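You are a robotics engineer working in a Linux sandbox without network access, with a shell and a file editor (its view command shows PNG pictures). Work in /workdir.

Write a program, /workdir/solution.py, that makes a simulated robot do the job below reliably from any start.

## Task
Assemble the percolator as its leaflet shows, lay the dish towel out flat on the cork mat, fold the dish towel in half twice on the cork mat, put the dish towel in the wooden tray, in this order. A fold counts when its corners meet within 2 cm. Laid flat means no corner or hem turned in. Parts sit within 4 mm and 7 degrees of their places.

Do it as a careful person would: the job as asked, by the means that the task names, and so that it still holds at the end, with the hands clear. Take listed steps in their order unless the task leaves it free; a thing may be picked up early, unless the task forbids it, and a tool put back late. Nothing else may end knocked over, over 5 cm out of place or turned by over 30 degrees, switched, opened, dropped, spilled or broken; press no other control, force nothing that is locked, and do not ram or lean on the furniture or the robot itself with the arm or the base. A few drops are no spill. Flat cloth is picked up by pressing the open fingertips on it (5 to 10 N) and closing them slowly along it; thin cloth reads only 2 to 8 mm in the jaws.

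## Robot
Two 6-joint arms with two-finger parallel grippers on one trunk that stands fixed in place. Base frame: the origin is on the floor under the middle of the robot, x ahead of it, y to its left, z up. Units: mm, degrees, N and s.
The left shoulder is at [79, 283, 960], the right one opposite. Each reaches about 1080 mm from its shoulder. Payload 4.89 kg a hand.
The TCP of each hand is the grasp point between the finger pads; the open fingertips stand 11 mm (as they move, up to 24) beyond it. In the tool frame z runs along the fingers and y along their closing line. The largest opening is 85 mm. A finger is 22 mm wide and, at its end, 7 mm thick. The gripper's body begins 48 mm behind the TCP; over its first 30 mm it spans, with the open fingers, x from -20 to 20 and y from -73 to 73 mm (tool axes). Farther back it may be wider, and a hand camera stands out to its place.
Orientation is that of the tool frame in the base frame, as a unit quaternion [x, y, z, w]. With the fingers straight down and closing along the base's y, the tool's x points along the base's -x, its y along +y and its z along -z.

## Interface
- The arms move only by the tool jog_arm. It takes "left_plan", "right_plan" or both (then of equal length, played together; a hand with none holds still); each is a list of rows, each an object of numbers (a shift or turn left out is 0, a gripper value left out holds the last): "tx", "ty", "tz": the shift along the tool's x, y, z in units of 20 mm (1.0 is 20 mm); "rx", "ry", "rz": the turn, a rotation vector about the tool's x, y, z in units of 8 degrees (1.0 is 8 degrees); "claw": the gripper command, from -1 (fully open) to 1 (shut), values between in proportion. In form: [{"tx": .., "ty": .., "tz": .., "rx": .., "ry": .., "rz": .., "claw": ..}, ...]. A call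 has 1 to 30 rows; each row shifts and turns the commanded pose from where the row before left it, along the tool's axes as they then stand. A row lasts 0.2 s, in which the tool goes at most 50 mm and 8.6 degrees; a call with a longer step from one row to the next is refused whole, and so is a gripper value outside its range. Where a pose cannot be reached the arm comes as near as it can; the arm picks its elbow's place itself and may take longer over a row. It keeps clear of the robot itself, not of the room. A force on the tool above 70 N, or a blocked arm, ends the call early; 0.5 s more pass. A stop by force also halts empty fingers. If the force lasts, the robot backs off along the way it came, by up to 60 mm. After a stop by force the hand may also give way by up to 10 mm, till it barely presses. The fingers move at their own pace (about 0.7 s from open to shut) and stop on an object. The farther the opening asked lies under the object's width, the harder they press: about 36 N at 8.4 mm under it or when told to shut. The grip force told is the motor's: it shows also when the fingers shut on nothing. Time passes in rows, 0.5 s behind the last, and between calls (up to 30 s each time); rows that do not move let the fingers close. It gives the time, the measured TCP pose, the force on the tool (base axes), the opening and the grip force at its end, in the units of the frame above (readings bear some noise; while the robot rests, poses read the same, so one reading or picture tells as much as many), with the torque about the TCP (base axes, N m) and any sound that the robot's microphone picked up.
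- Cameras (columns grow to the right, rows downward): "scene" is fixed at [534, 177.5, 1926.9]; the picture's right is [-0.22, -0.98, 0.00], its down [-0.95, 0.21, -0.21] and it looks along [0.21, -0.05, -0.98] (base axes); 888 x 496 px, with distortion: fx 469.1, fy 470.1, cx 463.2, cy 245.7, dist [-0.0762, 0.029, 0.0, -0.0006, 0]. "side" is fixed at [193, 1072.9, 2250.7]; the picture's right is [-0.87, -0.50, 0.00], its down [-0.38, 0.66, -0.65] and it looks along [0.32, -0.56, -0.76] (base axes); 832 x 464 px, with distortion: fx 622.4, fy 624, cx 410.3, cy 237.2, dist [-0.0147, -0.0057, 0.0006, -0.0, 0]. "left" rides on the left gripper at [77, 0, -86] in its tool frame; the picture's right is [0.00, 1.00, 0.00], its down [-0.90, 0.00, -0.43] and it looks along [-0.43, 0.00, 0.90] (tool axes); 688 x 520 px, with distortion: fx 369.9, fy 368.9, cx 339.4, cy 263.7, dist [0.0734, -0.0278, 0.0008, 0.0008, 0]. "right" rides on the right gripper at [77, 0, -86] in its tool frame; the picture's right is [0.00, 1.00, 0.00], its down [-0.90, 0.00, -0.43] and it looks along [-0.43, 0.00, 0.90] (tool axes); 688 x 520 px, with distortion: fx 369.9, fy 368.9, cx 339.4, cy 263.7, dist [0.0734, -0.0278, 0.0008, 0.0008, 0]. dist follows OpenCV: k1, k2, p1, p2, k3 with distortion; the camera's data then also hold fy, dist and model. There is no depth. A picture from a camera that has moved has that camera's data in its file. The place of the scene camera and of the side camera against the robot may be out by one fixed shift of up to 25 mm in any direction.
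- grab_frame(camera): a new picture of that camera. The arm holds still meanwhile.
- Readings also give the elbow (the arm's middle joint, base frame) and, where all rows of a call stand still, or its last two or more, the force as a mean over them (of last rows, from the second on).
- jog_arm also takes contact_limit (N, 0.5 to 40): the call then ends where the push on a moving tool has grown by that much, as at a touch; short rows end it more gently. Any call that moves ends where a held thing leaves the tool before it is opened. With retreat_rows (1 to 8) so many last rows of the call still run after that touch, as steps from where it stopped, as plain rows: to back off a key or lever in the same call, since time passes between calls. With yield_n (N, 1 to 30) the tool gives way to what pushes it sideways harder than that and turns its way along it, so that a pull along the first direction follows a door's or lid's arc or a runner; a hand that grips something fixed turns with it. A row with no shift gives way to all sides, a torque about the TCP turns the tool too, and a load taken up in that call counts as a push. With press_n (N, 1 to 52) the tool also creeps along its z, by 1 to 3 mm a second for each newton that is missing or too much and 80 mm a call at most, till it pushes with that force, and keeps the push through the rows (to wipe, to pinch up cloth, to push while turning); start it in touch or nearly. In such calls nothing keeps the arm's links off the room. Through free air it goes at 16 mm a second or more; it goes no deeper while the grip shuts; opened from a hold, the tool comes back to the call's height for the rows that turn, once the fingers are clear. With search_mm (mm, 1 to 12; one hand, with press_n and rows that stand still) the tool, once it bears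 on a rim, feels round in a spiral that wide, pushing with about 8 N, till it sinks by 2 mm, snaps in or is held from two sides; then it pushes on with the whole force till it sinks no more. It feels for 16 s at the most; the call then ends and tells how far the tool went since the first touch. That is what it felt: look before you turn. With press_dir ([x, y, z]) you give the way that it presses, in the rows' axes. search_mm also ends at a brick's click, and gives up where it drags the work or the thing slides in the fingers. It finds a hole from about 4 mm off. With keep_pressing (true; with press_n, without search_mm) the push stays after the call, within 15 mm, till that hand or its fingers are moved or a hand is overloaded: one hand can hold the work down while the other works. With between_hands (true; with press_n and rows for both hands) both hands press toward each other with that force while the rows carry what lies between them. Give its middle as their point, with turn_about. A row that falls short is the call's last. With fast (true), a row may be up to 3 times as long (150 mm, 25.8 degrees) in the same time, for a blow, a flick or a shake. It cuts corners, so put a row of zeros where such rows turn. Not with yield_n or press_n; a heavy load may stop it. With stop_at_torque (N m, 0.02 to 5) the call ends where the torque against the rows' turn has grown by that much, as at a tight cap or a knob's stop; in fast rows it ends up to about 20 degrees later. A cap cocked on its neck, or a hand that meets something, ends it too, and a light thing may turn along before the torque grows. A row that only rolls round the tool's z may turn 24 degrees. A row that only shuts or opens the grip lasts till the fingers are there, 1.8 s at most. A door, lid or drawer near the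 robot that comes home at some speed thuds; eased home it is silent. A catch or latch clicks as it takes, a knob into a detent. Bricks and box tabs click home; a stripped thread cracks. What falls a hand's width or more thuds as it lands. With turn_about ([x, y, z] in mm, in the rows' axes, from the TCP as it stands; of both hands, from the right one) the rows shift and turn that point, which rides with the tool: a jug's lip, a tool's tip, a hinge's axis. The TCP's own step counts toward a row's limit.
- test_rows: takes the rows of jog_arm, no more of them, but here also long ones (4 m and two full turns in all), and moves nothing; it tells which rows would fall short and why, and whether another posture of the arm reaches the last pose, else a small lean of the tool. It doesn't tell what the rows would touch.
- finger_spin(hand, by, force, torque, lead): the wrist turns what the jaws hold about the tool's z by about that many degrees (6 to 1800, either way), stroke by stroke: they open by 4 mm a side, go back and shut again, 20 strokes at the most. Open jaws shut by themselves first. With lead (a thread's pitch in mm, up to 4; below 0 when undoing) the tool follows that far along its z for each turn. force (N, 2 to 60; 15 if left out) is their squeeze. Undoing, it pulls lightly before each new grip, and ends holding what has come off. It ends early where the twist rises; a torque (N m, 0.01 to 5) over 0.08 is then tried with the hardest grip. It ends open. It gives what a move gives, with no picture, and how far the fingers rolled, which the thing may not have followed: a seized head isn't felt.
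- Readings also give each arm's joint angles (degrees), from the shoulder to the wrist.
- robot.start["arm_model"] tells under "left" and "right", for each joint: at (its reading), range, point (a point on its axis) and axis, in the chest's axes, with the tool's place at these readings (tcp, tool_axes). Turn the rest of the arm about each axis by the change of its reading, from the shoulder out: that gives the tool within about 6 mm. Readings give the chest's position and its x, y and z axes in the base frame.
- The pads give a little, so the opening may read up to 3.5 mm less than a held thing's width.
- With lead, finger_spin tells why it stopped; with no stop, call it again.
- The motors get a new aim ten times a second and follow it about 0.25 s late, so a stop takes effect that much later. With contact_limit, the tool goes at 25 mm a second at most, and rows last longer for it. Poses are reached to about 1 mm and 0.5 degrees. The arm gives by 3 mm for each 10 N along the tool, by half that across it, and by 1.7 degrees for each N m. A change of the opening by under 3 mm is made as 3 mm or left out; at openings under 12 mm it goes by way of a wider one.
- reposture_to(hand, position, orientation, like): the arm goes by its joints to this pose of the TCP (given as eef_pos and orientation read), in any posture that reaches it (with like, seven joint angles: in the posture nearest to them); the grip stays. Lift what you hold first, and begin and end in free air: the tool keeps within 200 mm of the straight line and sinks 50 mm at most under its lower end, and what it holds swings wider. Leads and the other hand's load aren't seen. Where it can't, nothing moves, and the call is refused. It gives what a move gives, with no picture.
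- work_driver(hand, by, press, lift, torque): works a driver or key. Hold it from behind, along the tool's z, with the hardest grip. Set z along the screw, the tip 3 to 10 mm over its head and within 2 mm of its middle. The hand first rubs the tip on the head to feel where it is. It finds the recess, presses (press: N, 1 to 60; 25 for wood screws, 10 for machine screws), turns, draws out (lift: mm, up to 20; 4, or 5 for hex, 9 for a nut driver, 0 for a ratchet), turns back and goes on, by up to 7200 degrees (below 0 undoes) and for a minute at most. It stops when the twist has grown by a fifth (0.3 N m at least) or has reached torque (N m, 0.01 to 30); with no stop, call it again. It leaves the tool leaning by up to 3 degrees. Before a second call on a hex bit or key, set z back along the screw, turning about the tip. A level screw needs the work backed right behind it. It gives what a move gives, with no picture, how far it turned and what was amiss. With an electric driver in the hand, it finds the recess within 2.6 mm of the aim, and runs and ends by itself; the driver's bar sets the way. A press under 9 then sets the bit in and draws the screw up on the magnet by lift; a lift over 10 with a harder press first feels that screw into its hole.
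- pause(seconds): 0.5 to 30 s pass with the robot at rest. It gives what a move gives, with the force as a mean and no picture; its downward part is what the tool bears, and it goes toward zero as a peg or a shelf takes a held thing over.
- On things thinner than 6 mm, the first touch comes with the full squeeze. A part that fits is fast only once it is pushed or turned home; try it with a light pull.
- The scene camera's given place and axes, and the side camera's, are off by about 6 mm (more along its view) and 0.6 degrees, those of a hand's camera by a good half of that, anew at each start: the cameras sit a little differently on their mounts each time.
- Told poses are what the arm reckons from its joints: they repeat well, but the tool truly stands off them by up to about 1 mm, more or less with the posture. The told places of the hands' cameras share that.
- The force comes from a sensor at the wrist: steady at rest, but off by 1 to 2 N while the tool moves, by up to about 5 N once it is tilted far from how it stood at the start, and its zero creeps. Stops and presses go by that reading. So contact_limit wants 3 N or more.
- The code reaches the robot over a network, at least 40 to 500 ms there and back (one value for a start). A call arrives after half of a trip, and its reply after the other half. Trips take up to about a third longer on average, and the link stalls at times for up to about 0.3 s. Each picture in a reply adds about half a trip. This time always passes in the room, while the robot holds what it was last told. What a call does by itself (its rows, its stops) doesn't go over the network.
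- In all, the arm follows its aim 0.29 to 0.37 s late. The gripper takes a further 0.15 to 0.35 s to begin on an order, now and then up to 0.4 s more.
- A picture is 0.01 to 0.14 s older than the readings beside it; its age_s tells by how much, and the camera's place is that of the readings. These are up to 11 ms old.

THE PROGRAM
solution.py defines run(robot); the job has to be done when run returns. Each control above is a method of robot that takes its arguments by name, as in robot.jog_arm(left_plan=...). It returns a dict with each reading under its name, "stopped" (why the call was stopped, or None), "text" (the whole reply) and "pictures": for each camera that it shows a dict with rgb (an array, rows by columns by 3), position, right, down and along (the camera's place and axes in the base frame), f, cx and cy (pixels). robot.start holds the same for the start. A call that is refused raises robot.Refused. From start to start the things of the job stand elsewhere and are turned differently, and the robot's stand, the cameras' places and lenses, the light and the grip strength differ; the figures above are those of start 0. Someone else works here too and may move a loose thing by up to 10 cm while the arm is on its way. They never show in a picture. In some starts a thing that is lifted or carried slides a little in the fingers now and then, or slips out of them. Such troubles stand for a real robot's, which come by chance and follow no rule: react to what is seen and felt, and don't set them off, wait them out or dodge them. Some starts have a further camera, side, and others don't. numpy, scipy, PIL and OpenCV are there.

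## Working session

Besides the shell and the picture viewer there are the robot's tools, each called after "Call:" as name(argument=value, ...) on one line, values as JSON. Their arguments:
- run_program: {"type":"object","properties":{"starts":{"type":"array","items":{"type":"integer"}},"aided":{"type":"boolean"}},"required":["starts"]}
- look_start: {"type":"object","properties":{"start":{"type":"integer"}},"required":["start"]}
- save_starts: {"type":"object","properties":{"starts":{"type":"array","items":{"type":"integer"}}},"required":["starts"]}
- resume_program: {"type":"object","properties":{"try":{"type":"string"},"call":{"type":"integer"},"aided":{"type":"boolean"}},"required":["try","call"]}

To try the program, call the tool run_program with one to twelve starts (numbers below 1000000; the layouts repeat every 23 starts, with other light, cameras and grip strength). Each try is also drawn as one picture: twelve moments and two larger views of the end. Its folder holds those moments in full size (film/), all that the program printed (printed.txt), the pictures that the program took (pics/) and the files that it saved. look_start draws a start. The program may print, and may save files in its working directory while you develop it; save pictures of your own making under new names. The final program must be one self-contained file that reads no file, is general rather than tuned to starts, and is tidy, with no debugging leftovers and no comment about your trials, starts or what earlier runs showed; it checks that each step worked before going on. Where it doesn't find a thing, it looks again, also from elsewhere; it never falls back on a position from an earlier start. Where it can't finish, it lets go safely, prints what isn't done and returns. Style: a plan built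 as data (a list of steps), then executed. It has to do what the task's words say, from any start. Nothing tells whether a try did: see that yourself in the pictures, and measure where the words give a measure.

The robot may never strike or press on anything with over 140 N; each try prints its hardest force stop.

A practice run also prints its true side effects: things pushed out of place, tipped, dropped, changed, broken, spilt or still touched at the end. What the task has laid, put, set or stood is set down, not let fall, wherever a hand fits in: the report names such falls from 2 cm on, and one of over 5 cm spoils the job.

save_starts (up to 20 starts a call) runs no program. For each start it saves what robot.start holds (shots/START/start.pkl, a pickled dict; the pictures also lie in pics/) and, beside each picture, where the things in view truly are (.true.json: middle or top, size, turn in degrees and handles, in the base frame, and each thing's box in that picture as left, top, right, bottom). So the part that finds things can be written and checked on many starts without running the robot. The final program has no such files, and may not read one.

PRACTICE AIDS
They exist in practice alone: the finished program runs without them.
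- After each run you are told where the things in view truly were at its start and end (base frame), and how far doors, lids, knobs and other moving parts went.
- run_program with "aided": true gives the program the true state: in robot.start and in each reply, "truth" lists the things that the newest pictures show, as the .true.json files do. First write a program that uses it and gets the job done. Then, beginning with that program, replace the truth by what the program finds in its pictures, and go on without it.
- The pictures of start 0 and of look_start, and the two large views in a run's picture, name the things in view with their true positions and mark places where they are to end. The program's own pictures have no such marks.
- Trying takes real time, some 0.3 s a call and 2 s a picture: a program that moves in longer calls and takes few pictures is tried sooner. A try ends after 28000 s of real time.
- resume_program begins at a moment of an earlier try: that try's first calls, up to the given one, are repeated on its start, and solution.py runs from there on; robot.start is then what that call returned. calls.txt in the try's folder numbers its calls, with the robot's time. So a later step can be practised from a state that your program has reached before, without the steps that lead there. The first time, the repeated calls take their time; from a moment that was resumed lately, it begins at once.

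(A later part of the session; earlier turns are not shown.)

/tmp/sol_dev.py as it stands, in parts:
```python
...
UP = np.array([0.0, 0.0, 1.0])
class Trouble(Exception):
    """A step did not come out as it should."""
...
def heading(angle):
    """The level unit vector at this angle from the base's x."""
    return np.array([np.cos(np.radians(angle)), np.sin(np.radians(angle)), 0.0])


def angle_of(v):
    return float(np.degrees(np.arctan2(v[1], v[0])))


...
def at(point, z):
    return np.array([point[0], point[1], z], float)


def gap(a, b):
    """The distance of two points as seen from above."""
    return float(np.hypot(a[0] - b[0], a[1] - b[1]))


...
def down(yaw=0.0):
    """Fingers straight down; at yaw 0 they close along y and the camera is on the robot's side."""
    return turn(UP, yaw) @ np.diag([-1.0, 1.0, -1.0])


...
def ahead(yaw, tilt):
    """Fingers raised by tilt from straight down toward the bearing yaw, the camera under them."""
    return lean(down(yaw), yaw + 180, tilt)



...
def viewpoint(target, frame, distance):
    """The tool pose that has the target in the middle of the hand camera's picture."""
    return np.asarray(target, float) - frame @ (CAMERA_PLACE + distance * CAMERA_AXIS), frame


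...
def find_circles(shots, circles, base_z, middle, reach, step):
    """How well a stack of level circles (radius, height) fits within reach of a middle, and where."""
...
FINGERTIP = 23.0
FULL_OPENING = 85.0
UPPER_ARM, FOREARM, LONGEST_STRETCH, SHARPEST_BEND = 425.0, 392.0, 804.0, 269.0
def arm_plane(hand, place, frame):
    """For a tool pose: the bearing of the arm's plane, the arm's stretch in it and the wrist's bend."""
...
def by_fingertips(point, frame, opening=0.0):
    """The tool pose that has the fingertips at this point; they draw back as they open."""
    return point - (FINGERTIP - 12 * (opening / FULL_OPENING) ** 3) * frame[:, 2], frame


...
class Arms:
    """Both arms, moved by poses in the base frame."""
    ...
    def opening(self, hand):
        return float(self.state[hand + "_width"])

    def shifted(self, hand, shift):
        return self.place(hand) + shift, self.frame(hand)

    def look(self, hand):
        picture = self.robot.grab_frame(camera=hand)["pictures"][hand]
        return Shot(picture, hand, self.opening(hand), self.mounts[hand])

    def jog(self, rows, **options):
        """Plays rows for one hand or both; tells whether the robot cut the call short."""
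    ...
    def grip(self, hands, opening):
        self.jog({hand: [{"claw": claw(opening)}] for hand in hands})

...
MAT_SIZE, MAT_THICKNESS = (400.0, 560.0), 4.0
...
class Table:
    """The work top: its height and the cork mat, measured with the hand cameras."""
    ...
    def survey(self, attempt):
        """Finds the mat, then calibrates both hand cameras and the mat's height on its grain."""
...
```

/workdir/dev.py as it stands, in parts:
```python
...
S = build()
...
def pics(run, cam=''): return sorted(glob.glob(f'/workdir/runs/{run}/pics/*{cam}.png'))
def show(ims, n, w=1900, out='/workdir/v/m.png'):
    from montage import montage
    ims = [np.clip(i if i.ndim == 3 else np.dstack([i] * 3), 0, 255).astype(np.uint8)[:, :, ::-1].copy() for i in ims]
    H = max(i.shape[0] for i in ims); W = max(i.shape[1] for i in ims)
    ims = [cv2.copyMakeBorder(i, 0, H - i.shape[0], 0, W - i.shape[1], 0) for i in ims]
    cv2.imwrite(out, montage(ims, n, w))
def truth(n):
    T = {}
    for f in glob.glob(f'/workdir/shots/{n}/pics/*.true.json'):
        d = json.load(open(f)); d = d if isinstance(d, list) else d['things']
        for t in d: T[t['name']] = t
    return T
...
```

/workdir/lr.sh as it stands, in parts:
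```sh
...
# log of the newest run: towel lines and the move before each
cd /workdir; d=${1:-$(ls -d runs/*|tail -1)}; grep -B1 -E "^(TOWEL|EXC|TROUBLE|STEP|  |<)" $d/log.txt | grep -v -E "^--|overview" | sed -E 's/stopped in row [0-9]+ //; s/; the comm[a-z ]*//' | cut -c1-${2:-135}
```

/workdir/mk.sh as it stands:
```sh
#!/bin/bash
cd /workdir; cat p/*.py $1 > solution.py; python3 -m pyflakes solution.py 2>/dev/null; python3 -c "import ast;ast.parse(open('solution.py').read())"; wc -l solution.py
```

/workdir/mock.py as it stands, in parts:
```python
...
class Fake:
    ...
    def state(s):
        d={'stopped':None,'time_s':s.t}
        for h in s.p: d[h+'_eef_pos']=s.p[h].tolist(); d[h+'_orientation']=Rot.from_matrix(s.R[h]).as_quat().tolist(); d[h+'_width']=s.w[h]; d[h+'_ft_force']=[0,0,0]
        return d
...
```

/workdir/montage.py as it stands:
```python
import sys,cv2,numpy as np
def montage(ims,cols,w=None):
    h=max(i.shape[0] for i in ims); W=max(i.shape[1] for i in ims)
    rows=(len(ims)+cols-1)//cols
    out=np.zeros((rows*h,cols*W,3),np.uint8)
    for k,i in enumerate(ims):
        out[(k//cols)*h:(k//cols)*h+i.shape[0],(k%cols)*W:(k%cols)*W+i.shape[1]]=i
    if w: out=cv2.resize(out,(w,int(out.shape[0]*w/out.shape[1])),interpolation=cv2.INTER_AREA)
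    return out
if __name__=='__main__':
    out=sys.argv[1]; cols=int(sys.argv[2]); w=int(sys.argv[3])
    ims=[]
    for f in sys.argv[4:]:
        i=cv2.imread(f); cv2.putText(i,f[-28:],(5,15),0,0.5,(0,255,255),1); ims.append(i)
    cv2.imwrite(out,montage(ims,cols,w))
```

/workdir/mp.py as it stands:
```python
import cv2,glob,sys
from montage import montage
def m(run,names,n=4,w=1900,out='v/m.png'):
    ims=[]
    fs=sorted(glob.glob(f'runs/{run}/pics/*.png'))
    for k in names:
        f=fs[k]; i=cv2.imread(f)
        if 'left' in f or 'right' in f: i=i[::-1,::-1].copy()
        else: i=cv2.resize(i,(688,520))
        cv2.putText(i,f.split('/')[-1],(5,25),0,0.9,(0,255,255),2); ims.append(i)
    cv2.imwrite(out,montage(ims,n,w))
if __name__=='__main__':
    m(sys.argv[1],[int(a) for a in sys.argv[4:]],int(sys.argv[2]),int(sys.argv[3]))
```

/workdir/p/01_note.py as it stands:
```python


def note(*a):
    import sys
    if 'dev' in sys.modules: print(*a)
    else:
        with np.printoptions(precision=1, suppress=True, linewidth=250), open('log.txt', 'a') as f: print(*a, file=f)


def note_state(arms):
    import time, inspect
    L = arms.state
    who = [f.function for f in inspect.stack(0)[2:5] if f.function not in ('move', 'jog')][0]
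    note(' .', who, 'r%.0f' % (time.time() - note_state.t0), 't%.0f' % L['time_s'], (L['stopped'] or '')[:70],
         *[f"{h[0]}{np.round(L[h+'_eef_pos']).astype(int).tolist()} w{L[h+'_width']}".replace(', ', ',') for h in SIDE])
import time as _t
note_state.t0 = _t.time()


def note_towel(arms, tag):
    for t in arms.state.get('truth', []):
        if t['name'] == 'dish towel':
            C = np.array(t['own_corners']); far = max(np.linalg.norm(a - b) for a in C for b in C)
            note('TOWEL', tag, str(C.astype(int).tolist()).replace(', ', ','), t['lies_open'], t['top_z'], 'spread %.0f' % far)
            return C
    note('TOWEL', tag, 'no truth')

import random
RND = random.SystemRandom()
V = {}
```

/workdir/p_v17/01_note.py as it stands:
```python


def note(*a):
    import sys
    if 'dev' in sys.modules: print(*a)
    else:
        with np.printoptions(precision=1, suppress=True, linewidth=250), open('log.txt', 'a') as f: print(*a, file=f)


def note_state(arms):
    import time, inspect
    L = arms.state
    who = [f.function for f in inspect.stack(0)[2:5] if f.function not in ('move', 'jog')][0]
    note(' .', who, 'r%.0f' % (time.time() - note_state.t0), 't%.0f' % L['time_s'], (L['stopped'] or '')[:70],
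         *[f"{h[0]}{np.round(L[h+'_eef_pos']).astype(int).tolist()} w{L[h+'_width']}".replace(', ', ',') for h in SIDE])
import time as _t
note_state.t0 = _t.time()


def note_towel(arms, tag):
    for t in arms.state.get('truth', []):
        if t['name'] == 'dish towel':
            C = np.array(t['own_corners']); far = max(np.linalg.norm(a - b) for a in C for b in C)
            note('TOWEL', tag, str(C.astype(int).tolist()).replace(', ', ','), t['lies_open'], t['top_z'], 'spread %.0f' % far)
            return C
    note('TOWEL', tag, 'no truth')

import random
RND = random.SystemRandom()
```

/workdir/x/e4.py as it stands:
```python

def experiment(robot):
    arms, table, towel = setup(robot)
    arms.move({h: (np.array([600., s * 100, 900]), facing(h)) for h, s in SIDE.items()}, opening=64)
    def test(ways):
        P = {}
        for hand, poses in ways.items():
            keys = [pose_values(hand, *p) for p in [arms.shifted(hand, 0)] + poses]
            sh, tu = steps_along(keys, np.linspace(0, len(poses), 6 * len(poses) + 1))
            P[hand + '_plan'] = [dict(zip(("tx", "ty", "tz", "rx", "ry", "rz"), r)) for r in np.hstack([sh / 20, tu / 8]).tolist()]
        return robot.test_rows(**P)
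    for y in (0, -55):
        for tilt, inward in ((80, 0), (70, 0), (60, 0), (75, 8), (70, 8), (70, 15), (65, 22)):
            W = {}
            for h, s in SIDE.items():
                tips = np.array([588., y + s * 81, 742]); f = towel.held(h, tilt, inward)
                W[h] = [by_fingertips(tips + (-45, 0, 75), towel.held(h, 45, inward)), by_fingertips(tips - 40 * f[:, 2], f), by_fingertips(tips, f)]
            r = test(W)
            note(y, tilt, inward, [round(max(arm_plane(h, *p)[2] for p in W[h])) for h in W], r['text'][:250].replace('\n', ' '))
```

```bash
cd /workdir && python3 - <<'E'
from dev import *
fs=pics('006_start1'); print(len(fs)); 
import mp
mp.m('006_start1',list(range(len(fs)-20,len(fs))),5,1900)
E
```

```text
32
```

View /workdir/v/m.png

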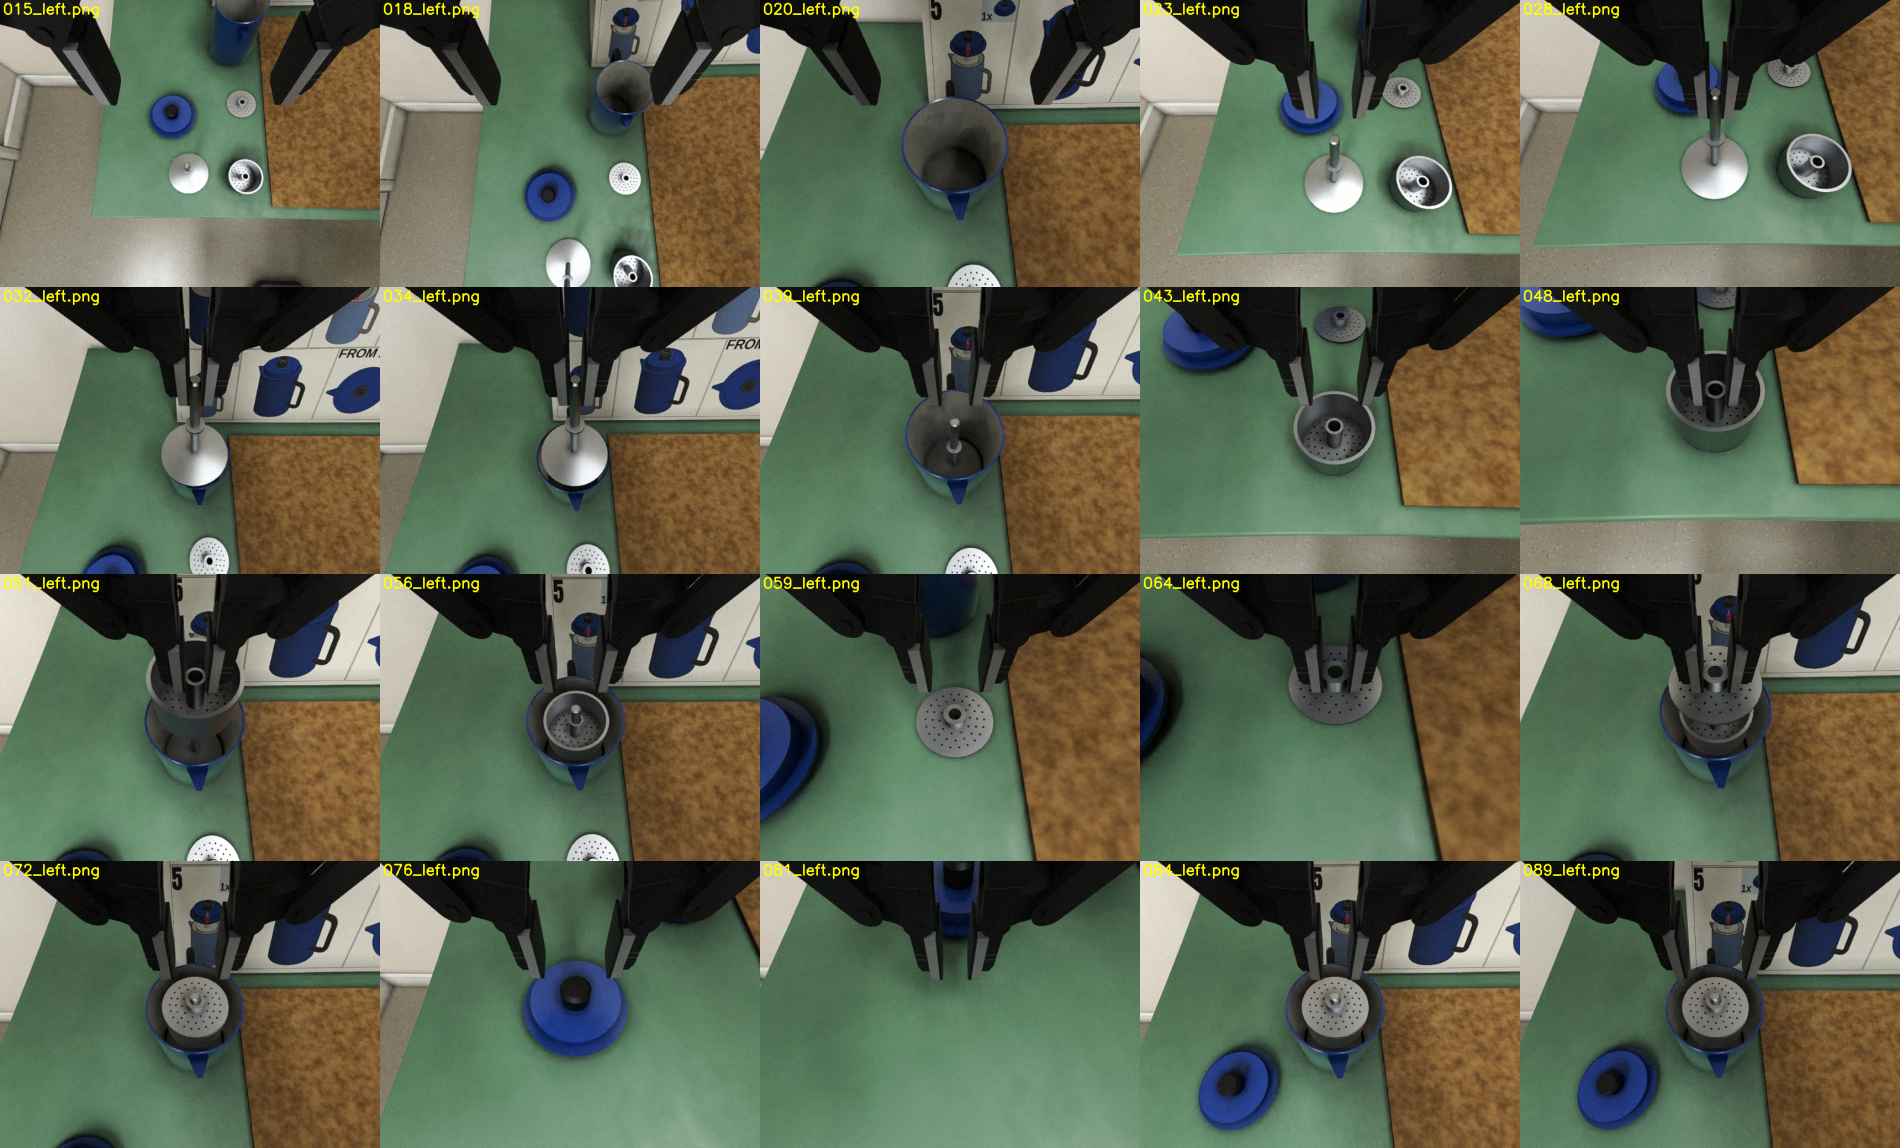

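```bash
cd /workdir && cat src/e4.py; for r in 006_start6 006_start19 006_start22; do echo $r; grep -E "name|stopped" runs/$r/printed.txt | sed -E "s/'size'[^]]*\], //g; s/r:\[.*//; s/stopped in row/ROW/; s/\(left hand\): the force on the tool changed by as much//" | cut -c1-150; done
```

```text
CAM_AT = np.array([77., 0, -86]); CAM_AX = np.array([-0.431, 0, 0.902])
def view(target, R, dist): return np.array(target) - R @ (CAM_AT + dist * CAM_AX), R
def run(robot):
    print('wall', time.time())
    b = Bot(robot)
    def T(n): return [t for t in b.last['truth'] if t['name'] == n][0]
    mat = np.array(T('cork mat')['top'])
    for yaw, pitch, d in [(0, 15, 330), (55, 0, 270), (0, -22, 270), (-55, 0, 270)]:
        b.move(left=view(mat + [-60, 190, 0], down(yaw, pitch), d), right=view(mat + [-60, -190, 0], down(yaw, pitch), d))
        b.pic('left'); b.pic('right')
    b.move(left=view(mat + [-80, 420, 0], down(0, 12), 400), right=([550, -350, 1000], down()))
    b.pic('left')
    b.move(left=view(mat + [70, 420, 0], down(0, 12), 400))
    b.pic('left')
    pot = T('coffee pot'); a = np.radians(pot['yaw']); c = np.array(pot['centre'])
    pc = c[:2] - 11.5 * np.array([np.cos(a), np.sin(a)])
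    b.move(left=view([pc[0], pc[1], 855], down(0, 0), 170)); b.pic('left')
    for name, w, depth, seat in [('pump stem', 7, 12, 871), ('coffee basket', 13, 12, 850), ('spreader plate', 15, 8, 862), ('coffee pot lid', 23, 12, 887)]:
        t = T(name); c = np.array(t['centre']); top = t['foot_top_z'][1]
        b.move(left=([c[0], c[1], 920], down(), w + 14))
        b.move(left=([c[0] + 10, c[1], top + 24 + 25], down())); b.pic('left')
        c = np.array(T(name)['centre'])
        b.move(left=([c[0], c[1], top + 24 + 10], down()))
        b.move(left=([c[0], c[1], top + 23 - depth], down()), opts=dict(contact_limit=6))
        b.grip(left=0 if w < 9 else w - 8)
        b.pic('left')
        h = top - 740
        b.move(left=([c[0], c[1], 885 + h + 23 - depth], down()))
        print(T(name))
        b.move(left=([pc[0], pc[1], 885 + h + 23 - depth], down()))
        b.pic('left')
        if name == 'pump stem':
            b.move(left=([pc[0], pc[1], 862 + h + 23 - depth], down())); b.pic('left')
        b.move(left=([pc[0], pc[1], seat + 23 - depth - 6], down()), opts=dict(contact_limit=4))
        print(T(name))
        b.grip(left=w + 10)
        b.move(left=([pc[0], pc[1], 935], down()))
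        b.pic('left')
        print(T(name), T('coffee pot'))
        if name == 'pump stem': pc = np.array(T(name)['centre'][:2])
    print('wall', time.time())
006_start6
{'name': 'pump stem', 'centre': [676.0, 582.0, 948.0], 'yaw': -84.0, 'tilt': 0, 'foot_top_z': [884.0, 1013.0]}
31 move r9 t 37.0 ROW 3  l:[901, 449, 880] F[0, 0, 0] w8.1 
{'name': 'pump stem', 'centre': [902.0, 449.0, 808.0], 'yaw': -81.0, 'tilt': 0, 'foot_top_z': [744.0, 872.0]}
{'name': 'pump stem', 'centre': [901.0, 450.0, 808.0], 'yaw': -81.0, 'tilt': 0, 'foot_top_z': [744.0, 872.0]} {'name': 'coffee pot', 'centre': [899.0,
39 move r2 t 46.7 ROW 1  l:[639, 445, 791] F[0, 0, 0] w25.9 
{'name': 'coffee basket', 'centre': [638.0, 445.0, 899.0], 'yaw': -158.0, 'tilt': 0, 'foot_top_z': [881.0, 917.0]}
45 move r6 t 56.1 ROW 2  l:[901, 450, 872] F[-1, 0, 1] w11.9 
{'name': 'coffee basket', 'centre': [901.0, 451.0, 834.0], 'yaw': -158.0, 'tilt': 0, 'foot_top_z': [816.0, 852.0]}
{'name': 'coffee basket', 'centre': [901.0, 450.0, 834.0], 'yaw': -158.0, 'tilt': 0, 'foot_top_z': [816.0, 852.0]} {'name': 'coffee pot', 'centre': [8
56 move r4 t 68.4 ROW 4 (left hand): the held thing left the tool; the comman l:[767, 464, 912] F[0, 0, -1] w7.3 
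{'name': 'spreader plate', 'centre': [763.0, 402.0, 749.0], 'yaw': 36.0, 'tilt': 159, 'foot_top_z': [728.0, 769.0]}
59 move r4 t 72.4 ROW 1  l:[901, 450, 882] F[-1, 0, -1] w8.1 
{'name': 'spreader plate', 'centre': [763.0, 404.0, 746.0], 'yaw': 38.0, 'tilt': 180, 'foot_top_z': [740.0, 752.0]}
{'name': 'spreader plate', 'centre': [763.0, 404.0, 746.0], 'yaw': 38.0, 'tilt': 180, 'foot_top_z': [740.0, 752.0]} {'name': 'coffee pot', 'centre': [
{'name': 'coffee pot lid', 'centre': [816.0, 593.0, 905.0], 'yaw': -112.0, 'tilt': 1, 'foot_top_z': [885.0, 925.0]}
73 move r4 t 89.0 ROW 1  l:[901, 450, 904] F[-1, 0, 0] w24.0 
{'name': 'coffee pot lid', 'centre': [901.0, 451.0, 874.0], 'yaw': -112.0, 'tilt': 1, 'foot_top_z': [853.0, 895.0]}
{'name': 'coffee pot lid', 'centre': [901.0, 450.0, 872.0], 'yaw': -111.0, 'tilt': 5, 'foot_top_z': [848.0, 897.0]} {'name': 'coffee pot', 'centre': [
006_start19
{'name': 'pump stem', 'centre': [668.0, 327.0, 950.0], 'yaw': 174.0, 'tilt': 0, 'foot_top_z': [885.0, 1014.0]}
31 move r9 t 34.8 ROW 3  l:[862, 239, 883] F[1, 1, 0] w8.1 
{'name': 'pump stem', 'centre': [861.0, 239.0, 808.0], 'yaw': 173.0, 'tilt': 0, 'foot_top_z': [744.0, 872.0]}
{'name': 'pump stem', 'centre': [861.0, 239.0, 808.0], 'yaw': 173.0, 'tilt': 0, 'foot_top_z': [744.0, 872.0]} {'name': 'coffee pot', 'centre': [858.0,
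{'name': 'coffee basket', 'centre': [674.0, 232.0, 903.0], 'yaw': -75.0, 'tilt': 0, 'foot_top_z': [885.0, 921.0]}
45 move r7 t 51.9 ROW 2  l:[861, 239, 862] F[0, -1, 1] w12.0 
{'name': 'coffee basket', 'centre': [862.0, 239.0, 834.0], 'yaw': -70.0, 'tilt': 0, 'foot_top_z': [816.0, 852.0]}
{'name': 'coffee basket', 'centre': [862.0, 240.0, 834.0], 'yaw': -70.0, 'tilt': 0, 'foot_top_z': [816.0, 852.0]} {'name': 'coffee pot', 'centre': [85
{'name': 'spreader plate', 'centre': [775.0, 409.0, 890.0], 'yaw': -66.0, 'tilt': 0, 'foot_top_z': [884.0, 896.0]}
59 move r6 t 67.2 ROW 1  l:[861, 239, 879] F[0, 1, 0] w14.7 
{'name': 'spreader plate', 'centre': [862.0, 239.0, 858.0], 'yaw': -66.0, 'tilt': 0, 'foot_top_z': [852.0, 864.0]}
{'name': 'spreader plate', 'centre': [862.0, 239.0, 858.0], 'yaw': -66.0, 'tilt': 0, 'foot_top_z': [852.0, 864.0]} {'name': 'coffee pot', 'centre': [8
{'name': 'coffee pot lid', 'centre': [889.0, 416.0, 905.0], 'yaw': -15.0, 'tilt': 0, 'foot_top_z': [885.0, 925.0]}
73 move r7 t 83.4 ROW 1  l:[861, 239, 898] F[1, 1, 0] w23.7 
{'name': 'coffee pot lid', 'centre': [861.0, 239.0, 869.0], 'yaw': -15.0, 'tilt': 0, 'foot_top_z': [849.0, 888.0]}
{'name': 'coffee pot lid', 'centre': [861.0, 239.0, 868.0], 'yaw': -15.0, 'tilt': 0, 'foot_top_z': [849.0, 888.0]} {'name': 'coffee pot', 'centre': [8
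006_start22
{'name': 'pump stem', 'centre': [617.0, 334.0, 949.0], 'yaw': -80.0, 'tilt': 1, 'foot_top_z': [884.0, 1013.0]}
31 move r9 t 34.4 ROW 3  l:[886, 218, 887] F[-1, 0, 0] w8.0 
{'name': 'pump stem', 'centre': [886.0, 218.0, 808.0], 'yaw': -79.0, 'tilt': 0, 'foot_top_z': [744.0, 872.0]}
{'name': 'pump stem', 'centre': [886.0, 218.0, 808.0], 'yaw': -79.0, 'tilt': 0, 'foot_top_z': [744.0, 872.0]} {'name': 'coffee pot', 'centre': [882.0,
39 move r2 t 43.5 ROW 1  l:[652, 215, 790] F[-1, -1, 0] w26.0 
{'name': 'coffee basket', 'centre': [653.0, 215.0, 901.0], 'yaw': -70.0, 'tilt': 0, 'foot_top_z': [882.0, 919.0]}
45 move r7 t 52.4 ROW 2  l:[886, 219, 866] F[0, -1, 0] w12.0 
{'name': 'coffee basket', 'centre': [886.0, 219.0, 834.0], 'yaw': -69.0, 'tilt': 0, 'foot_top_z': [816.0, 852.0]}
{'name': 'coffee basket', 'centre': [886.0, 219.0, 834.0], 'yaw': -69.0, 'tilt': 0, 'foot_top_z': [816.0, 852.0]} {'name': 'coffee pot', 'centre': [88
{'name': 'spreader plate', 'centre': [748.0, 235.0, 891.0], 'yaw': -85.0, 'tilt': 0, 'foot_top_z': [885.0, 897.0]}
59 move r6 t 67.6 ROW 1  l:[886, 218, 879] F[0, -1, 1] w16.0 
{'name': 'spreader plate', 'centre': [886.0, 218.0, 858.0], 'yaw': -85.0, 'tilt': 0, 'foot_top_z': [852.0, 864.0]}
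{'name': 'spreader plate', 'centre': [886.0, 218.0, 858.0], 'yaw': -85.0, 'tilt': 0, 'foot_top_z': [852.0, 864.0]} {'name': 'coffee pot', 'centre': [8
{'name': 'coffee pot lid', 'centre': [743.0, 381.0, 904.0], 'yaw': -107.0, 'tilt': 0, 'foot_top_z': [885.0, 924.0]}
73 move r6 t 84.4 ROW 1  l:[887, 218, 899] F[0, 0, 0] w23.6 
{'name': 'coffee pot lid', 'centre': [887.0, 219.0, 869.0], 'yaw': -107.0, 'tilt': 0, 'foot_top_z': [849.0, 888.0]}
{'name': 'coffee pot lid', 'centre': [887.0, 219.0, 868.0], 'yaw': -107.0, 'tilt': 0, 'foot_top_z': [849.0, 888.0]} {'name': 'coffee pot', 'centre': [
```

```bash
cd /workdir && python3 - <<'E'
from dev import *
for n in range(23):
    T=truth(n); m=np.array(T['cork mat']['top'][:2])
    def g(k): return np.array(T[k]['centre'][:2],float) if k in T else np.array([np.nan]*2)
    pot=g('coffee pot')-11.5*S.heading(T['coffee pot']['yaw'])[:2]
    print(n, int(m[1]), 'pot',pot.round(), int(T['coffee pot']['yaw']), *[f"{k[:9]} {g(k).round()}" for k in ('pump stem','coffee basket','spreader plate','coffee pot lid')])
E
```

```text
0 -10 pot [951. 361.] -134 pump stem [707. 452.] coffee ba [647. 350.] spreader  [749. 311.] coffee po [830. 506.]
1 -10 pot [934. 333.] 3 pump stem [669. 419.] coffee ba [661. 321.] spreader  [808. 314.] coffee po [780. 451.]
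2 40 pot [925. 382.] 65 pump stem [697. 555.] coffee ba [672. 450.] spreader  [793. 398.] coffee po [833. 560.]
3 40 pot [925. 386.] 5 pump stem [652. 421.] coffee ba [737. 534.] spreader  [745. 384.] coffee po [851. 510.]
4 -10 pot [938. 387.] 62 pump stem [687. 482.] coffee ba [695. 328.] spreader  [787. 323.] coffee po [802. 436.]
5 -10 pot [944. 313.] -83 pump stem [682. 471.] coffee ba [662. 360.] spreader  [799. 358.] coffee po [943. 461.]
6 90 pot [901. 448.] -101 pump stem [676. 582.] coffee ba [639. 445.] spreader  [767. 464.] coffee po [815. 593.]
7 40 pot [896. 402.] -8 pump stem [657. 534.] coffee ba [661. 424.] spreader  [770. 366.] coffee po [815. 577.]
8 90 pot [932. 495.] 98 pump stem [640. 559.] coffee ba [625. 428.] spreader  [761. 447.] coffee po [767. 607.]
9 -10 pot [892. 346.] -7 pump stem [661. 485.] coffee ba [664. 331.] spreader  [762. 335.] coffee po [873. 476.]
10 -10 pot [946. 404.] -148 pump stem [664. 463.] coffee ba [772. 534.] spreader  [678. 348.] coffee po [789. 417.]
11 -10 pot [917. 426.] 87 pump stem [661. 491.] coffee ba [669. 351.] spreader  [775. 357.] coffee po [787. 477.]
12 -10 pot [920. 346.] -35 pump stem [627. 490.] coffee ba [677. 357.] spreader  [771. 349.] coffee po [807. 512.]
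13 -10 pot [913. 376.] -37 pump stem [682. 469.] coffee ba [657. 360.] spreader  [783. 362.] coffee po [814. 513.]
14 -60 pot [880. 317.] -15 pump stem [723. 445.] coffee ba [633. 307.] spreader  [730. 344.] coffee po [833. 438.]
15 -10 pot [931. 319.] -10 pump stem [716. 504.] coffee ba [696. 409.] spreader  [788. 336.] coffee po [850. 467.]
16 -10 pot [910. 313.] 49 pump stem [707. 497.] coffee ba [663. 364.] spreader  [784. 392.] coffee po [843. 506.]
17 90 pot [947. 430.] -125 pump stem [795. 514.] coffee ba [695. 452.] spreader  [785. 401.] coffee po [930. 598.]
18 -10 pot [922. 319.] 146 pump stem [668. 346.] coffee ba [670. 490.] spreader  [762. 361.] coffee po [814. 491.]
19 -110 pot [862. 238.] 108 pump stem [668. 326.] coffee ba [675. 232.] spreader  [774. 409.] coffee po [889. 416.]
20 -110 pot [932. 244.] 171 pump stem [646. 258.] coffee ba [693. 419.] spreader  [791. 263.] coffee po [823. 399.]
21 -10 pot [889. 368.] -7 pump stem [645. 519.] coffee ba [656. 401.] spreader  [750. 370.] coffee po [844. 504.]
22 -110 pot [885. 218.] 106 pump stem [617. 334.] coffee ba [652. 215.] spreader  [748. 235.] coffee po [742. 381.]
```

```bash
cd /workdir && cat > p/45_percolator.py <<'E'


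# ---------------------------------------------------------------- assembling the percolator

@dataclass(frozen=True)
class Part:
    """A round part: its edges as (radius, height), the neck it is gripped by and how high it sits in the pot."""
    name: str
    circles: tuple
    height: float
    neck: float = 0.0
    grip_depth: float = 0.0
    seat: float = 0.0


POT = Part("coffee pot", ((43, 113.5), (40, 113.5)), 115)
STEM = Part("pump stem", ((37, 2), (37, 2), (3.7, 126)), 128, 8, 26, 4)
BASKET = Part("coffee basket", ((4.4, 35), (28.8, 36), (26.3, 35.5)), 36, 13, 16, 76)
SPREADER = Part("spreader plate", ((4.5, 11.5), (28.8, 2)), 12, 15, 8.5, 112)
LID = Part("coffee pot lid", ((45, 7), (37.5, 19.5), (12, 34)), 39, 24, 13, 109)
STEM_TIP = ((3.7, 130), (8.25, 76))
CARRY_HEIGHT = 145.0


class Percolator:
    """Finding the parts and fitting them, with the left hand."""

    def __init__(self, arms, table):
        self.arms, self.table = arms, table
        self.pot = None

    @property
    def top(self):
        return self.table.mat_z - MAT_THICKNESS

    @property
    def middle(self):
        return self.table.mat.middle + (-10, 420)

    def move(self, way, **options):
        return self.arms.move({"left": way}, **options)

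    def rise(self, height=CARRY_HEIGHT + FINGERTIP + 15):
        """The present pose, raised to where the fingers pass over everything."""
        return self.arms.shifted("left", max(0, self.top + height - self.arms.place("left")[2]) * UP)

    def look_round(self):
        shots = []
        for x in (-70, 80):
            self.move([self.rise(), viewpoint(at(self.middle + (x, 0), self.top), ahead(0, -12), 400)], rest=2, opening=FULL_OPENING)
            shots.append(self.arms.look("left"))
        return shots

    def locate(self, shots, circles, base, near, reach, least=0.45):
        """Where a stack of circles stands, or None if it is not seen within reach."""
        score, place = find_circles(shots, circles, base, near, reach, 1.0) if reach > 10 else (1.0, near)
        if score > 0.8 * least:
            score, place = find_circles(shots, circles, base, place, min(reach, 8), 0.3)
        note("  locate", circles[0], round(score, 2), place)
        return place if score > least else None

    def frames(self, part, place):
        """The tool frames for taking a part and for fitting it, both tipped alike and no more than reach asks."""
        def reaches(point, frame):
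            poses = (self.holding(part, at(point, self.top + z), frame) for z in (0, CARRY_HEIGHT))
            return all(arm_plane("left", *pose)[1] < LONGEST_STRETCH - 4 for pose in poses)

        bearing = arm_plane("left", at(self.pot, self.top), down())[0]
        toward_pot = np.clip(angle_of(self.pot - place), -120, 120)
        for tilt in range(0, 41, 2):
            for yaw in np.linspace(toward_pot, bearing, 5):
                if reaches(place, ahead(yaw, tilt)) and reaches(self.pot, ahead(bearing, tilt)):
                    return ahead(yaw, tilt), ahead(bearing, tilt)
        raise Trouble(f"the {part.name} is out of reach")

    @staticmethod
    def holding(part, base, frame):
        """The tool pose that holds a part by its neck when its foot is at base."""
        return by_fingertips(base + (part.height - part.grip_depth) * UP, frame)

    def holds(self, part):
        return abs(self.arms.opening("left") - part.neck) < 2.5

    def take(self, part, place):
        """Grips the part by its neck; gives the frame in which to fit it."""
        for _ in range(4):
            frame, fitting = self.frames(part, place)
            over = at(place, self.top + part.grip_depth + 28) - 8 * at(frame[:, 0], 0)
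            level = self.rise()[0][2]
            hover = self.holding(part, over, frame)
            self.move([self.rise(), (at(hover[0], max(level, hover[0][2])), frame), hover], opening=part.neck + 14, rest=2)
            expected, place = place, self.locate([self.arms.look("left")], part.circles, self.top, place, 30)
            note_parts(self.arms, part, "hover")
            if place is None:
                raise Trouble(f"the {part.name} is no longer where it was seen")
            if gap(place, expected) < 4:
                break
        self.move(self.holding(part, at(place, self.top + part.grip_depth + 8), frame), opening=part.neck + (7 if part is BASKET else 12), rest=1)
        touched = self.move(self.holding(part, at(place, self.top), frame), contact=5)
        if touched and self.arms.place("left")[2] > self.holding(part, at(place, self.top + 6), frame)[0][2]:
            raise Trouble(f"the fingers met something above the {part.name}'s neck")
        self.arms.grip(["left"], max(0, part.neck - 9))
        if not self.holds(part):
            raise Trouble(f"the fingers missed the {part.name}")
        return fitting

    def fit(self, part):
        shots = self.look_round()
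        self.pot = self.locate(shots, POT.circles, self.top, self.middle, 260)
        place = self.locate(shots, part.circles, self.top, self.middle, 260, 0.55)
        note_parts(self.arms, part, "round")
        if self.pot is None or place is None:
            raise Trouble(f"the {part.name} or the pot was not found")
        frame = self.take(part, place)
        foot = self.locate([self.arms.look("left")], part.circles, self.top, self.arms.place("left") + FINGERTIP * self.arms.frame("left")[:, 2], 10)
        note_parts(self.arms, part, "gripped")
        if foot is None:
            raise Trouble(f"the {part.name} is not seen in the fingers")
        offset = (at(foot, self.top) - self.arms.place("left")) @ self.arms.frame("left")
        note("  offset", offset)

        def carrying(point, height):
            return at(point, self.top + height) - frame @ offset, frame

        beside = self.pot + (0, 80)
        self.move([self.arms.shifted("left", CARRY_HEIGHT * UP), carrying(beside, CARRY_HEIGHT)], ramp=3, rest=2)
        note_parts(self.arms, part, "beside")
        if not self.holds(part):
            raise Trouble(f"the {part.name} slipped out of the fingers")
        shot = self.arms.look("left")
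        foot = self.arms.place("left") + self.arms.frame("left") @ offset
        seen = self.locate([shot], part.circles, foot[2], foot, 10)
        self.pot = self.locate([shot], POT.circles, self.top, self.pot, 120)
        if self.pot is None or seen is None:
            raise Trouble(f"the pot or the {part.name} is not seen")
        offset = (at(seen, foot[2]) - self.arms.place("left")) @ self.arms.frame("left")
        note("  offset", offset)
        goal = self.pot if part in (STEM, LID) else self.locate([shot], STEM_TIP, self.top, self.pot, 7, 0.3)
        if goal is None:
            raise Trouble("the stem is not seen in the pot")
        entry = (POT.height if part is STEM else STEM.seat + STEM.height) + 6
        self.move([carrying(goal, CARRY_HEIGHT), carrying(goal, entry)], ramp=2, rest=1)
        self.arms.look("left")
        note_parts(self.arms, part, "over")
        self.move(carrying(goal, part.seat - 4), contact=4)
        note_parts(self.arms, part, "touch")
        self.arms.jog({"left": [{"tx": 0.0}] * 6}, press_n=4)
        above = (self.arms.place("left") + self.arms.frame("left") @ offset)[2] - self.top - part.seat
        note("  above", round(above, 1))
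        if above > 2:
            self.arms.jog({"left": [{"tx": 0.0}] * 6}, press_n=8, search_mm=4)
            note("  search", self.arms.state["text"][:300])
            self.move(carrying(self.arms.place("left") + self.arms.frame("left") @ offset, part.seat - 4), contact=4)
            self.arms.jog({"left": [{"tx": 0.0}] * 6}, press_n=4)
            above = (self.arms.place("left") + self.arms.frame("left") @ offset)[2] - self.top - part.seat
            note("  above", round(above, 1))
        note_parts(self.arms, part, "pressed")
        self.arms.grip(["left"], part.neck + 7)
        self.move(self.rise(200), rest=2)
        self.locate([self.arms.look("left")], part.circles, self.top + part.seat, goal, 10)
        note_parts(self.arms, part, "done")
E
cat >> p/01_note.py <<'E'


def note_parts(arms, part, tag):
    out = []
    for t in arms.state.get('truth', []):
        if t['name'] == part.name: out.append(f"{np.round(t['centre']).astype(int).tolist()} tilt {t['tilt']} z {t['foot_top_z'][0]:.0f}")
    for t in arms.state.get('truth', []):
        if t['name'] == 'coffee pot': out.append('pot %s' % np.round(np.array(t['centre'][:2]) - 11.5 * heading(t['yaw'])[:2], 1).tolist())
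    note('PART', part.name, tag, *out)
E
cat > x/perc.py <<'E'


def run(robot):
    import traceback
    arms = Arms(robot); table = Table(arms); perc = Percolator(arms, table)
    try:
        table.survey(0)
        arms.move({"right": (np.array([600., -350, 1050]), down())})
        for part in (STEM, BASKET, SPREADER, LID):
            for k in range(3):
                note('STEP', part.name, k)
                try:
                    perc.fit(part); break
                except Trouble as e:
                    note('TROUBLE', e)
                    if perc.holds(part): raise
                    arms.grip(['left'], part.neck + 8)
            else:
                break
    except Exception:
        note('EXC', traceback.format_exc())
E
./mk.sh x/perc.py
```

```text
1450 solution.py
```

Call:
run_program(starts=[1,6,17,19], aided=true)

```text
start 1: the program ran to its end; ended at 66 s after 48 calls; force stops 0; side effects: perc basket is still touched; picture: runs/030_start1/film.png
truly, at the start (base frame, mm): coffee pot middle [945.0, 334.0, 797.0], turned 3.0 degrees; pump stem middle [669.0, 419.0, 804.0], turned -92.0 degrees; coffee basket middle [661.0, 321.0, 758.0], turned -96.0 degrees; spreader plate middle [808.0, 314.0, 746.0], turned 24.0 degrees; coffee pot lid middle [780.0, 451.0, 759.0], turned 84.0 degrees; dish towel middle [820.0, -47.0, 766.0], its own corners [[691.0, 6.0, 745.0], [785.0, -42.0, 745.0], [925.0, -106.0, 748.0], [745.0, -94.0, 747.0]], 22% lying open; cork mat top [810.0, -10.0, 744.0], turned -90.0 degrees; wooden tray top [790.0, -433.0, 746.0], turned -90.0 degrees
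truly, at the end (base frame, mm): coffee pot middle [945.0, 334.0, 797.0], turned 3.0 degrees; pump stem middle [935.0, 333.0, 808.0], turned -72.0 degrees; coffee basket middle [661.0, 322.0, 758.0], turned -96.0 degrees; spreader plate middle [808.0, 314.0, 746.0], turned 24.0 degrees; coffee pot lid middle [780.0, 451.0, 759.0], turned 84.0 degrees; dish towel middle [820.0, -47.0, 766.0], its own corners [[691.0, 6.0, 745.0], [785.0, -42.0, 745.0], [925.0, -106.0, 748.0], [745.0, -94.0, 747.0]], 22% lying open; cork mat top [810.0, -10.0, 744.0], turned -90.0 degrees; wooden tray top [790.0, -433.0, 746.0], turned -90.0 degrees; wooden tray middle [790.0, -433.0, 757.0], turned -90.0 degrees

start 6: the program ran to its end; ended at 75 s after 48 calls; force stops 0; side effects: perc basket is still touched; picture: runs/030_start6/film.png
truly, at the start (base frame, mm): coffee pot middle [899.0, 437.0, 797.0], turned -101.0 degrees; pump stem middle [676.0, 582.0, 804.0], turned -84.0 degrees; coffee basket middle [639.0, 445.0, 758.0], turned -157.0 degrees; spreader plate middle [767.0, 464.0, 746.0], turned -75.0 degrees; coffee pot lid middle [815.0, 593.0, 759.0], turned -112.0 degrees; dish towel middle [844.0, 106.0, 765.0], its own corners [[732.0, 153.0, 745.0], [829.0, 112.0, 746.0], [974.0, 81.0, 747.0], [798.0, 33.0, 745.0]], 19% lying open; cork mat top [810.0, 90.0, 744.0], turned -90.0 degrees; wooden tray top [790.0, -333.0, 746.0], turned -90.0 degrees
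truly, at the end (base frame, mm): coffee pot middle [899.0, 437.0, 797.0], turned -101.0 degrees; pump stem middle [902.0, 448.0, 808.0], turned -42.0 degrees; coffee basket middle [639.0, 446.0, 758.0], turned -157.0 degrees; spreader plate middle [767.0, 464.0, 746.0], turned -75.0 degrees; coffee pot lid middle [815.0, 593.0, 759.0], turned -112.0 degrees; dish towel middle [844.0, 106.0, 765.0], its own corners [[732.0, 153.0, 745.0], [829.0, 112.0, 746.0], [974.0, 81.0, 747.0], [798.0, 33.0, 745.0]], 19% lying open; cork mat top [810.0, 90.0, 744.0], turned -90.0 degrees; wooden tray top [790.0, -333.0, 746.0], turned -90.0 degrees; wooden tray middle [790.0, -333.0, 757.0], turned -90.0 degrees

start 17: the program ran to its end; ended at 79 s after 55 calls; force stops 0; side effects: perc basket is still touched; picture: runs/030_start17/film.png
truly, at the start (base frame, mm): coffee pot middle [940.0, 421.0, 797.0], turned -125.0 degrees; pump stem middle [795.0, 514.0, 804.0], turned 50.0 degrees; coffee basket middle [695.0, 452.0, 758.0], turned 86.0 degrees; spreader plate middle [785.0, 401.0, 746.0], turned -49.0 degrees; coffee pot lid middle [930.0, 598.0, 759.0], turned 143.0 degrees; dish towel middle [835.0, 95.0, 766.0], its own corners [[714.0, 175.0, 756.0], [790.0, 110.0, 745.0], [929.0, 15.0, 745.0], [866.0, 146.0, 755.0]], 19% lying open; cork mat top [810.0, 90.0, 744.0], turned -90.0 degrees; wooden tray top [790.0, -333.0, 746.0], turned -90.0 degrees
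truly, at the end (base frame, mm): coffee pot middle [940.0, 421.0, 797.0], turned -125.0 degrees; pump stem middle [946.0, 429.0, 808.0], turned 88.0 degrees; coffee basket middle [781.0, 493.0, 758.0], turned 91.0 degrees; spreader plate middle [785.0, 401.0, 746.0], turned -49.0 degrees; coffee pot lid middle [930.0, 598.0, 759.0], turned 143.0 degrees; dish towel middle [835.0, 95.0, 766.0], its own corners [[714.0, 175.0, 756.0], [790.0, 110.0, 745.0], [929.0, 15.0, 745.0], [866.0, 146.0, 755.0]], 19% lying open; wooden tray top [790.0, -333.0, 746.0], turned -90.0 degrees; wooden tray middle [790.0, -333.0, 757.0], turned -90.0 degrees; percolator leaflet middle [1137.0, 239.0, 873.0], turned -90.0 degrees

start 19: the program ran to its end; ended at 69 s after 48 calls; force stops 0; side effects: perc basket is still touched; picture: runs/030_start19/film.png
truly, at the start (base frame, mm): coffee pot middle [858.0, 249.0, 797.0], turned 108.0 degrees; pump stem middle [668.0, 326.0, 804.0], turned 173.0 degrees; coffee basket middle [675.0, 232.0, 758.0], turned -76.0 degrees; spreader plate middle [774.0, 409.0, 746.0], turned -66.0 degrees; coffee pot lid middle [889.0, 416.0, 759.0], turned -15.0 degrees; dish towel middle [772.0, -157.0, 765.0], its own corners [[637.0, -138.0, 745.0], [733.0, -147.0, 745.0], [889.0, -113.0, 751.0], [722.0, -259.0, 745.0]], 24% lying open; cork mat top [810.0, -110.0, 744.0], turned -90.0 degrees; wooden tray top [790.0, -533.0, 746.0], turned -90.0 degrees; wooden tray middle [790.0, -533.0, 757.0], turned -90.0 degrees
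truly, at the end (base frame, mm): coffee pot middle [858.0, 249.0, 797.0], turned 108.0 degrees; pump stem middle [862.0, 237.0, 808.0], turned -167.0 degrees; coffee basket middle [675.0, 232.0, 758.0], turned -76.0 degrees; spreader plate middle [774.0, 409.0, 746.0], turned -66.0 degrees; coffee pot lid middle [889.0, 416.0, 759.0], turned -15.0 degrees; dish towel middle [772.0, -157.0, 765.0], its own corners [[637.0, -138.0, 745.0], [733.0, -147.0, 745.0], [889.0, -113.0, 751.0], [722.0, -259.0, 745.0]], 24% lying open; cork mat top [810.0, -110.0, 744.0], turned -90.0 degrees; wooden tray top [790.0, -533.0, 746.0], turned -90.0 degrees; wooden tray middle [790.0, -533.0, 757.0], turned -90.0 degrees
```

```bash
cd /workdir && cut -c1-190 runs/030_start1/log.txt | sed -E 's/r\[6.*//' | tail -55; grep -v "^ \. " runs/030_start17/log.txt | cut -c1-150 | tail -32
```

```text
 . run r53 t24  l[730,146,902] w85.2 
STEP pump stem 0
 . look_round r57 t27  l[695,409,1028] w85.2 
 . look_round r60 t29  l[846,409,1029] w85.2 
  locate (43, 113.5) 0.7 [935.7 333.5]
  locate (37, 2) 0.76 [668.8 418.3]
PART pump stem round [669, 419, 804] tilt 0 z 740 pot [933.5, 333.4]
 . take r68 t33  l[675,417,917] w22.0 
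  locate (37, 2) 0.71 [669.4 418.5]
PART pump stem hover [669, 419, 804] tilt 0 z 740 pot [933.5, 333.4]
 . take r72 t34  l[667,419,899] w18.8 
 . take r75 t36  l[667,419,864] w18.8 
 . grip r76 t38  l[667,419,864] w8.0 
  locate (37, 2) 0.76 [669.3 418.3]
PART pump stem gripped [669, 418, 804] tilt 0 z 740 pot [933.5, 333.4]
  offset [ 11.3   0.4 123.9]
 . fit r88 t41  l[934,413,1007] w8.0 
PART pump stem beside [935, 414, 947] tilt 0 z 883 pot [933.5, 333.4]
  locate (37, 2) 0.78 [935.8 413.6]
  locate (43, 113.5) 0.61 [935.  332.9]
  offset [ 11.1   0.3 123.9]
 . fit r95 t43  l[934,333,985] w8.0 
PART pump stem over [935, 333, 925] tilt 0 z 861 pot [933.5, 333.4]
 . fit r108 t49 stopped in row 3 (left hand): the force on the tool changed by as much l[934,333,868] w8.0 
PART pump stem touch [935, 333, 808] tilt 0 z 744 pot [933.5, 333.4]
 . fit r114 t51  l[934,333,868] w8.0 
  above 0.2
PART pump stem pressed [935, 333, 808] tilt 0 z 744 pot [933.5, 333.4]
 . grip r117 t52  l[934,333,866] w14.8 
 . fit r118 t54  l[933,333,939] w14.8 
  locate (37, 2) 0.41 [935.8 332.7]
PART pump stem done [935, 333, 808] tilt 0 z 744 pot [933.5, 333.4]
STEP coffee basket 0
 . look_round r123 t56  l[695,409,1028] w85.2 
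 . look_round r128 t58  l[846,408,1028] w85.2 
  locate (43, 113.5) 0.67 [935.3 333.8]
  locate (4.4, 35) 0.81 [662.2 321.5]
PART coffee basket round [661, 321, 758] tilt 0 z 740 pot [933.5, 333.4]
 . take r137 t62  l[669,323,826] w26.8 
  locate (4.4, 35) 0.85 [661.4 321.1]
PART coffee basket hover [661, 321, 758] tilt 0 z 740 pot [933.5, 333.4]
 . take r142 t64  l[662,321,806] w19.6 
 . take r144 t65  l[661,322,782] w19.6 
 . grip r147 t66  l[661,322,782] w12.8 
  locate (4.4, 35) 0.45 [661.3 321.2]
PART coffee basket gripped [661, 322, 758] tilt 0 z 740 pot [933.5, 333.4]
TROUBLE the coffee basket is not seen in the fingers
EXC Traceback (most recent call last):
  File "solution.py", line 1442, in run
    perc.fit(part); break
    ~~~~~~~~^^^^^^
  File "solution.py", line 931, in fit
    raise Trouble(f"the {part.name} is not seen in the fingers")
<run_path>.Trouble: the coffee basket is not seen in the fingers

  locate (43, 113.5) 0.61 [945.9 429.7]
  offset [ 10.5   0.1 124.6]
PART pump stem over [947, 430, 926] tilt 0 z 862 pot [946.6, 430.4]
PART pump stem touch [946, 429, 808] tilt 0 z 744 pot [946.6, 430.4]
  above -0.1
PART pump stem pressed [946, 429, 808] tilt 0 z 744 pot [946.6, 430.4]
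  locate (37, 2) 0.42 [945.3 429.2]
PART pump stem done [946, 429, 808] tilt 0 z 744 pot [946.6, 430.4]
STEP coffee basket 0
  locate (43, 113.5) 0.7 [946.6 430.2]
  locate (4.4, 35) 0.87 [694.1 452.6]
PART coffee basket round [695, 452, 758] tilt 0 z 740 pot [946.6, 430.4]
  locate (4.4, 35) 0.19 [716.7 418.3]
PART coffee basket hover [774, 490, 758] tilt 0 z 740 pot [946.6, 430.4]
TROUBLE the coffee basket is no longer where it was seen
STEP coffee basket 1
  locate (43, 113.5) 0.71 [946.2 430.2]
  locate (4.4, 35) 0.87 [780.2 493.5]
PART coffee basket round [781, 493, 758] tilt 0 z 740 pot [946.6, 430.4]
  locate (4.4, 35) 0.86 [780.4 493.9]
PART coffee basket hover [781, 493, 758] tilt 0 z 740 pot [946.6, 430.4]
  locate (4.4, 35) 0.37 [780.  493.7]
PART coffee basket gripped [781, 493, 758] tilt 0 z 740 pot [946.6, 430.4]
TROUBLE the coffee basket is not seen in the fingers
EXC Traceback (most recent call last):
  File "solution.py", line 1442, in run
    perc.fit(part); break
    ~~~~~~~~^^^^^^
  File "solution.py", line 931, in fit
    raise Trouble(f"the {part.name} is not seen in the fingers")
<run_path>.Trouble: the coffee basket is not seen in the fingers
```

```bash
cd /workdir && python3 - <<'E'
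from dev import *
ims=[]
for run in ('030_start1','030_start17'):
    fs=pics(run,'left')
    for f,w in ((fs[-1],12.8),):
        s=shot(f,w); im=s.rgb.copy(); ims.append(im[::-1,::-1]); im=im.copy(); im[s.free==0]=im[s.free==0]*.5+(120,0,0); ims.append(im[::-1,::-1])
fs=pics('030_start1','left'); print([f[-12:] for f in fs])
for f in fs[-7:-4]: ims.append(shot(f).rgb[::-1,::-1])
show(ims,4)
E
```

```text
['000_left.png', '002_left.png', '005_left.png', '010_left.png', '013_left.png', '017_left.png', '020_left.png', '025_left.png', '027_left.png', '030_left.png', '035_left.png', '037_left.png', '040_left.png', '046_left.png', '049_left.png', '051_left.png', '054_left.png', '058_left.png']
```

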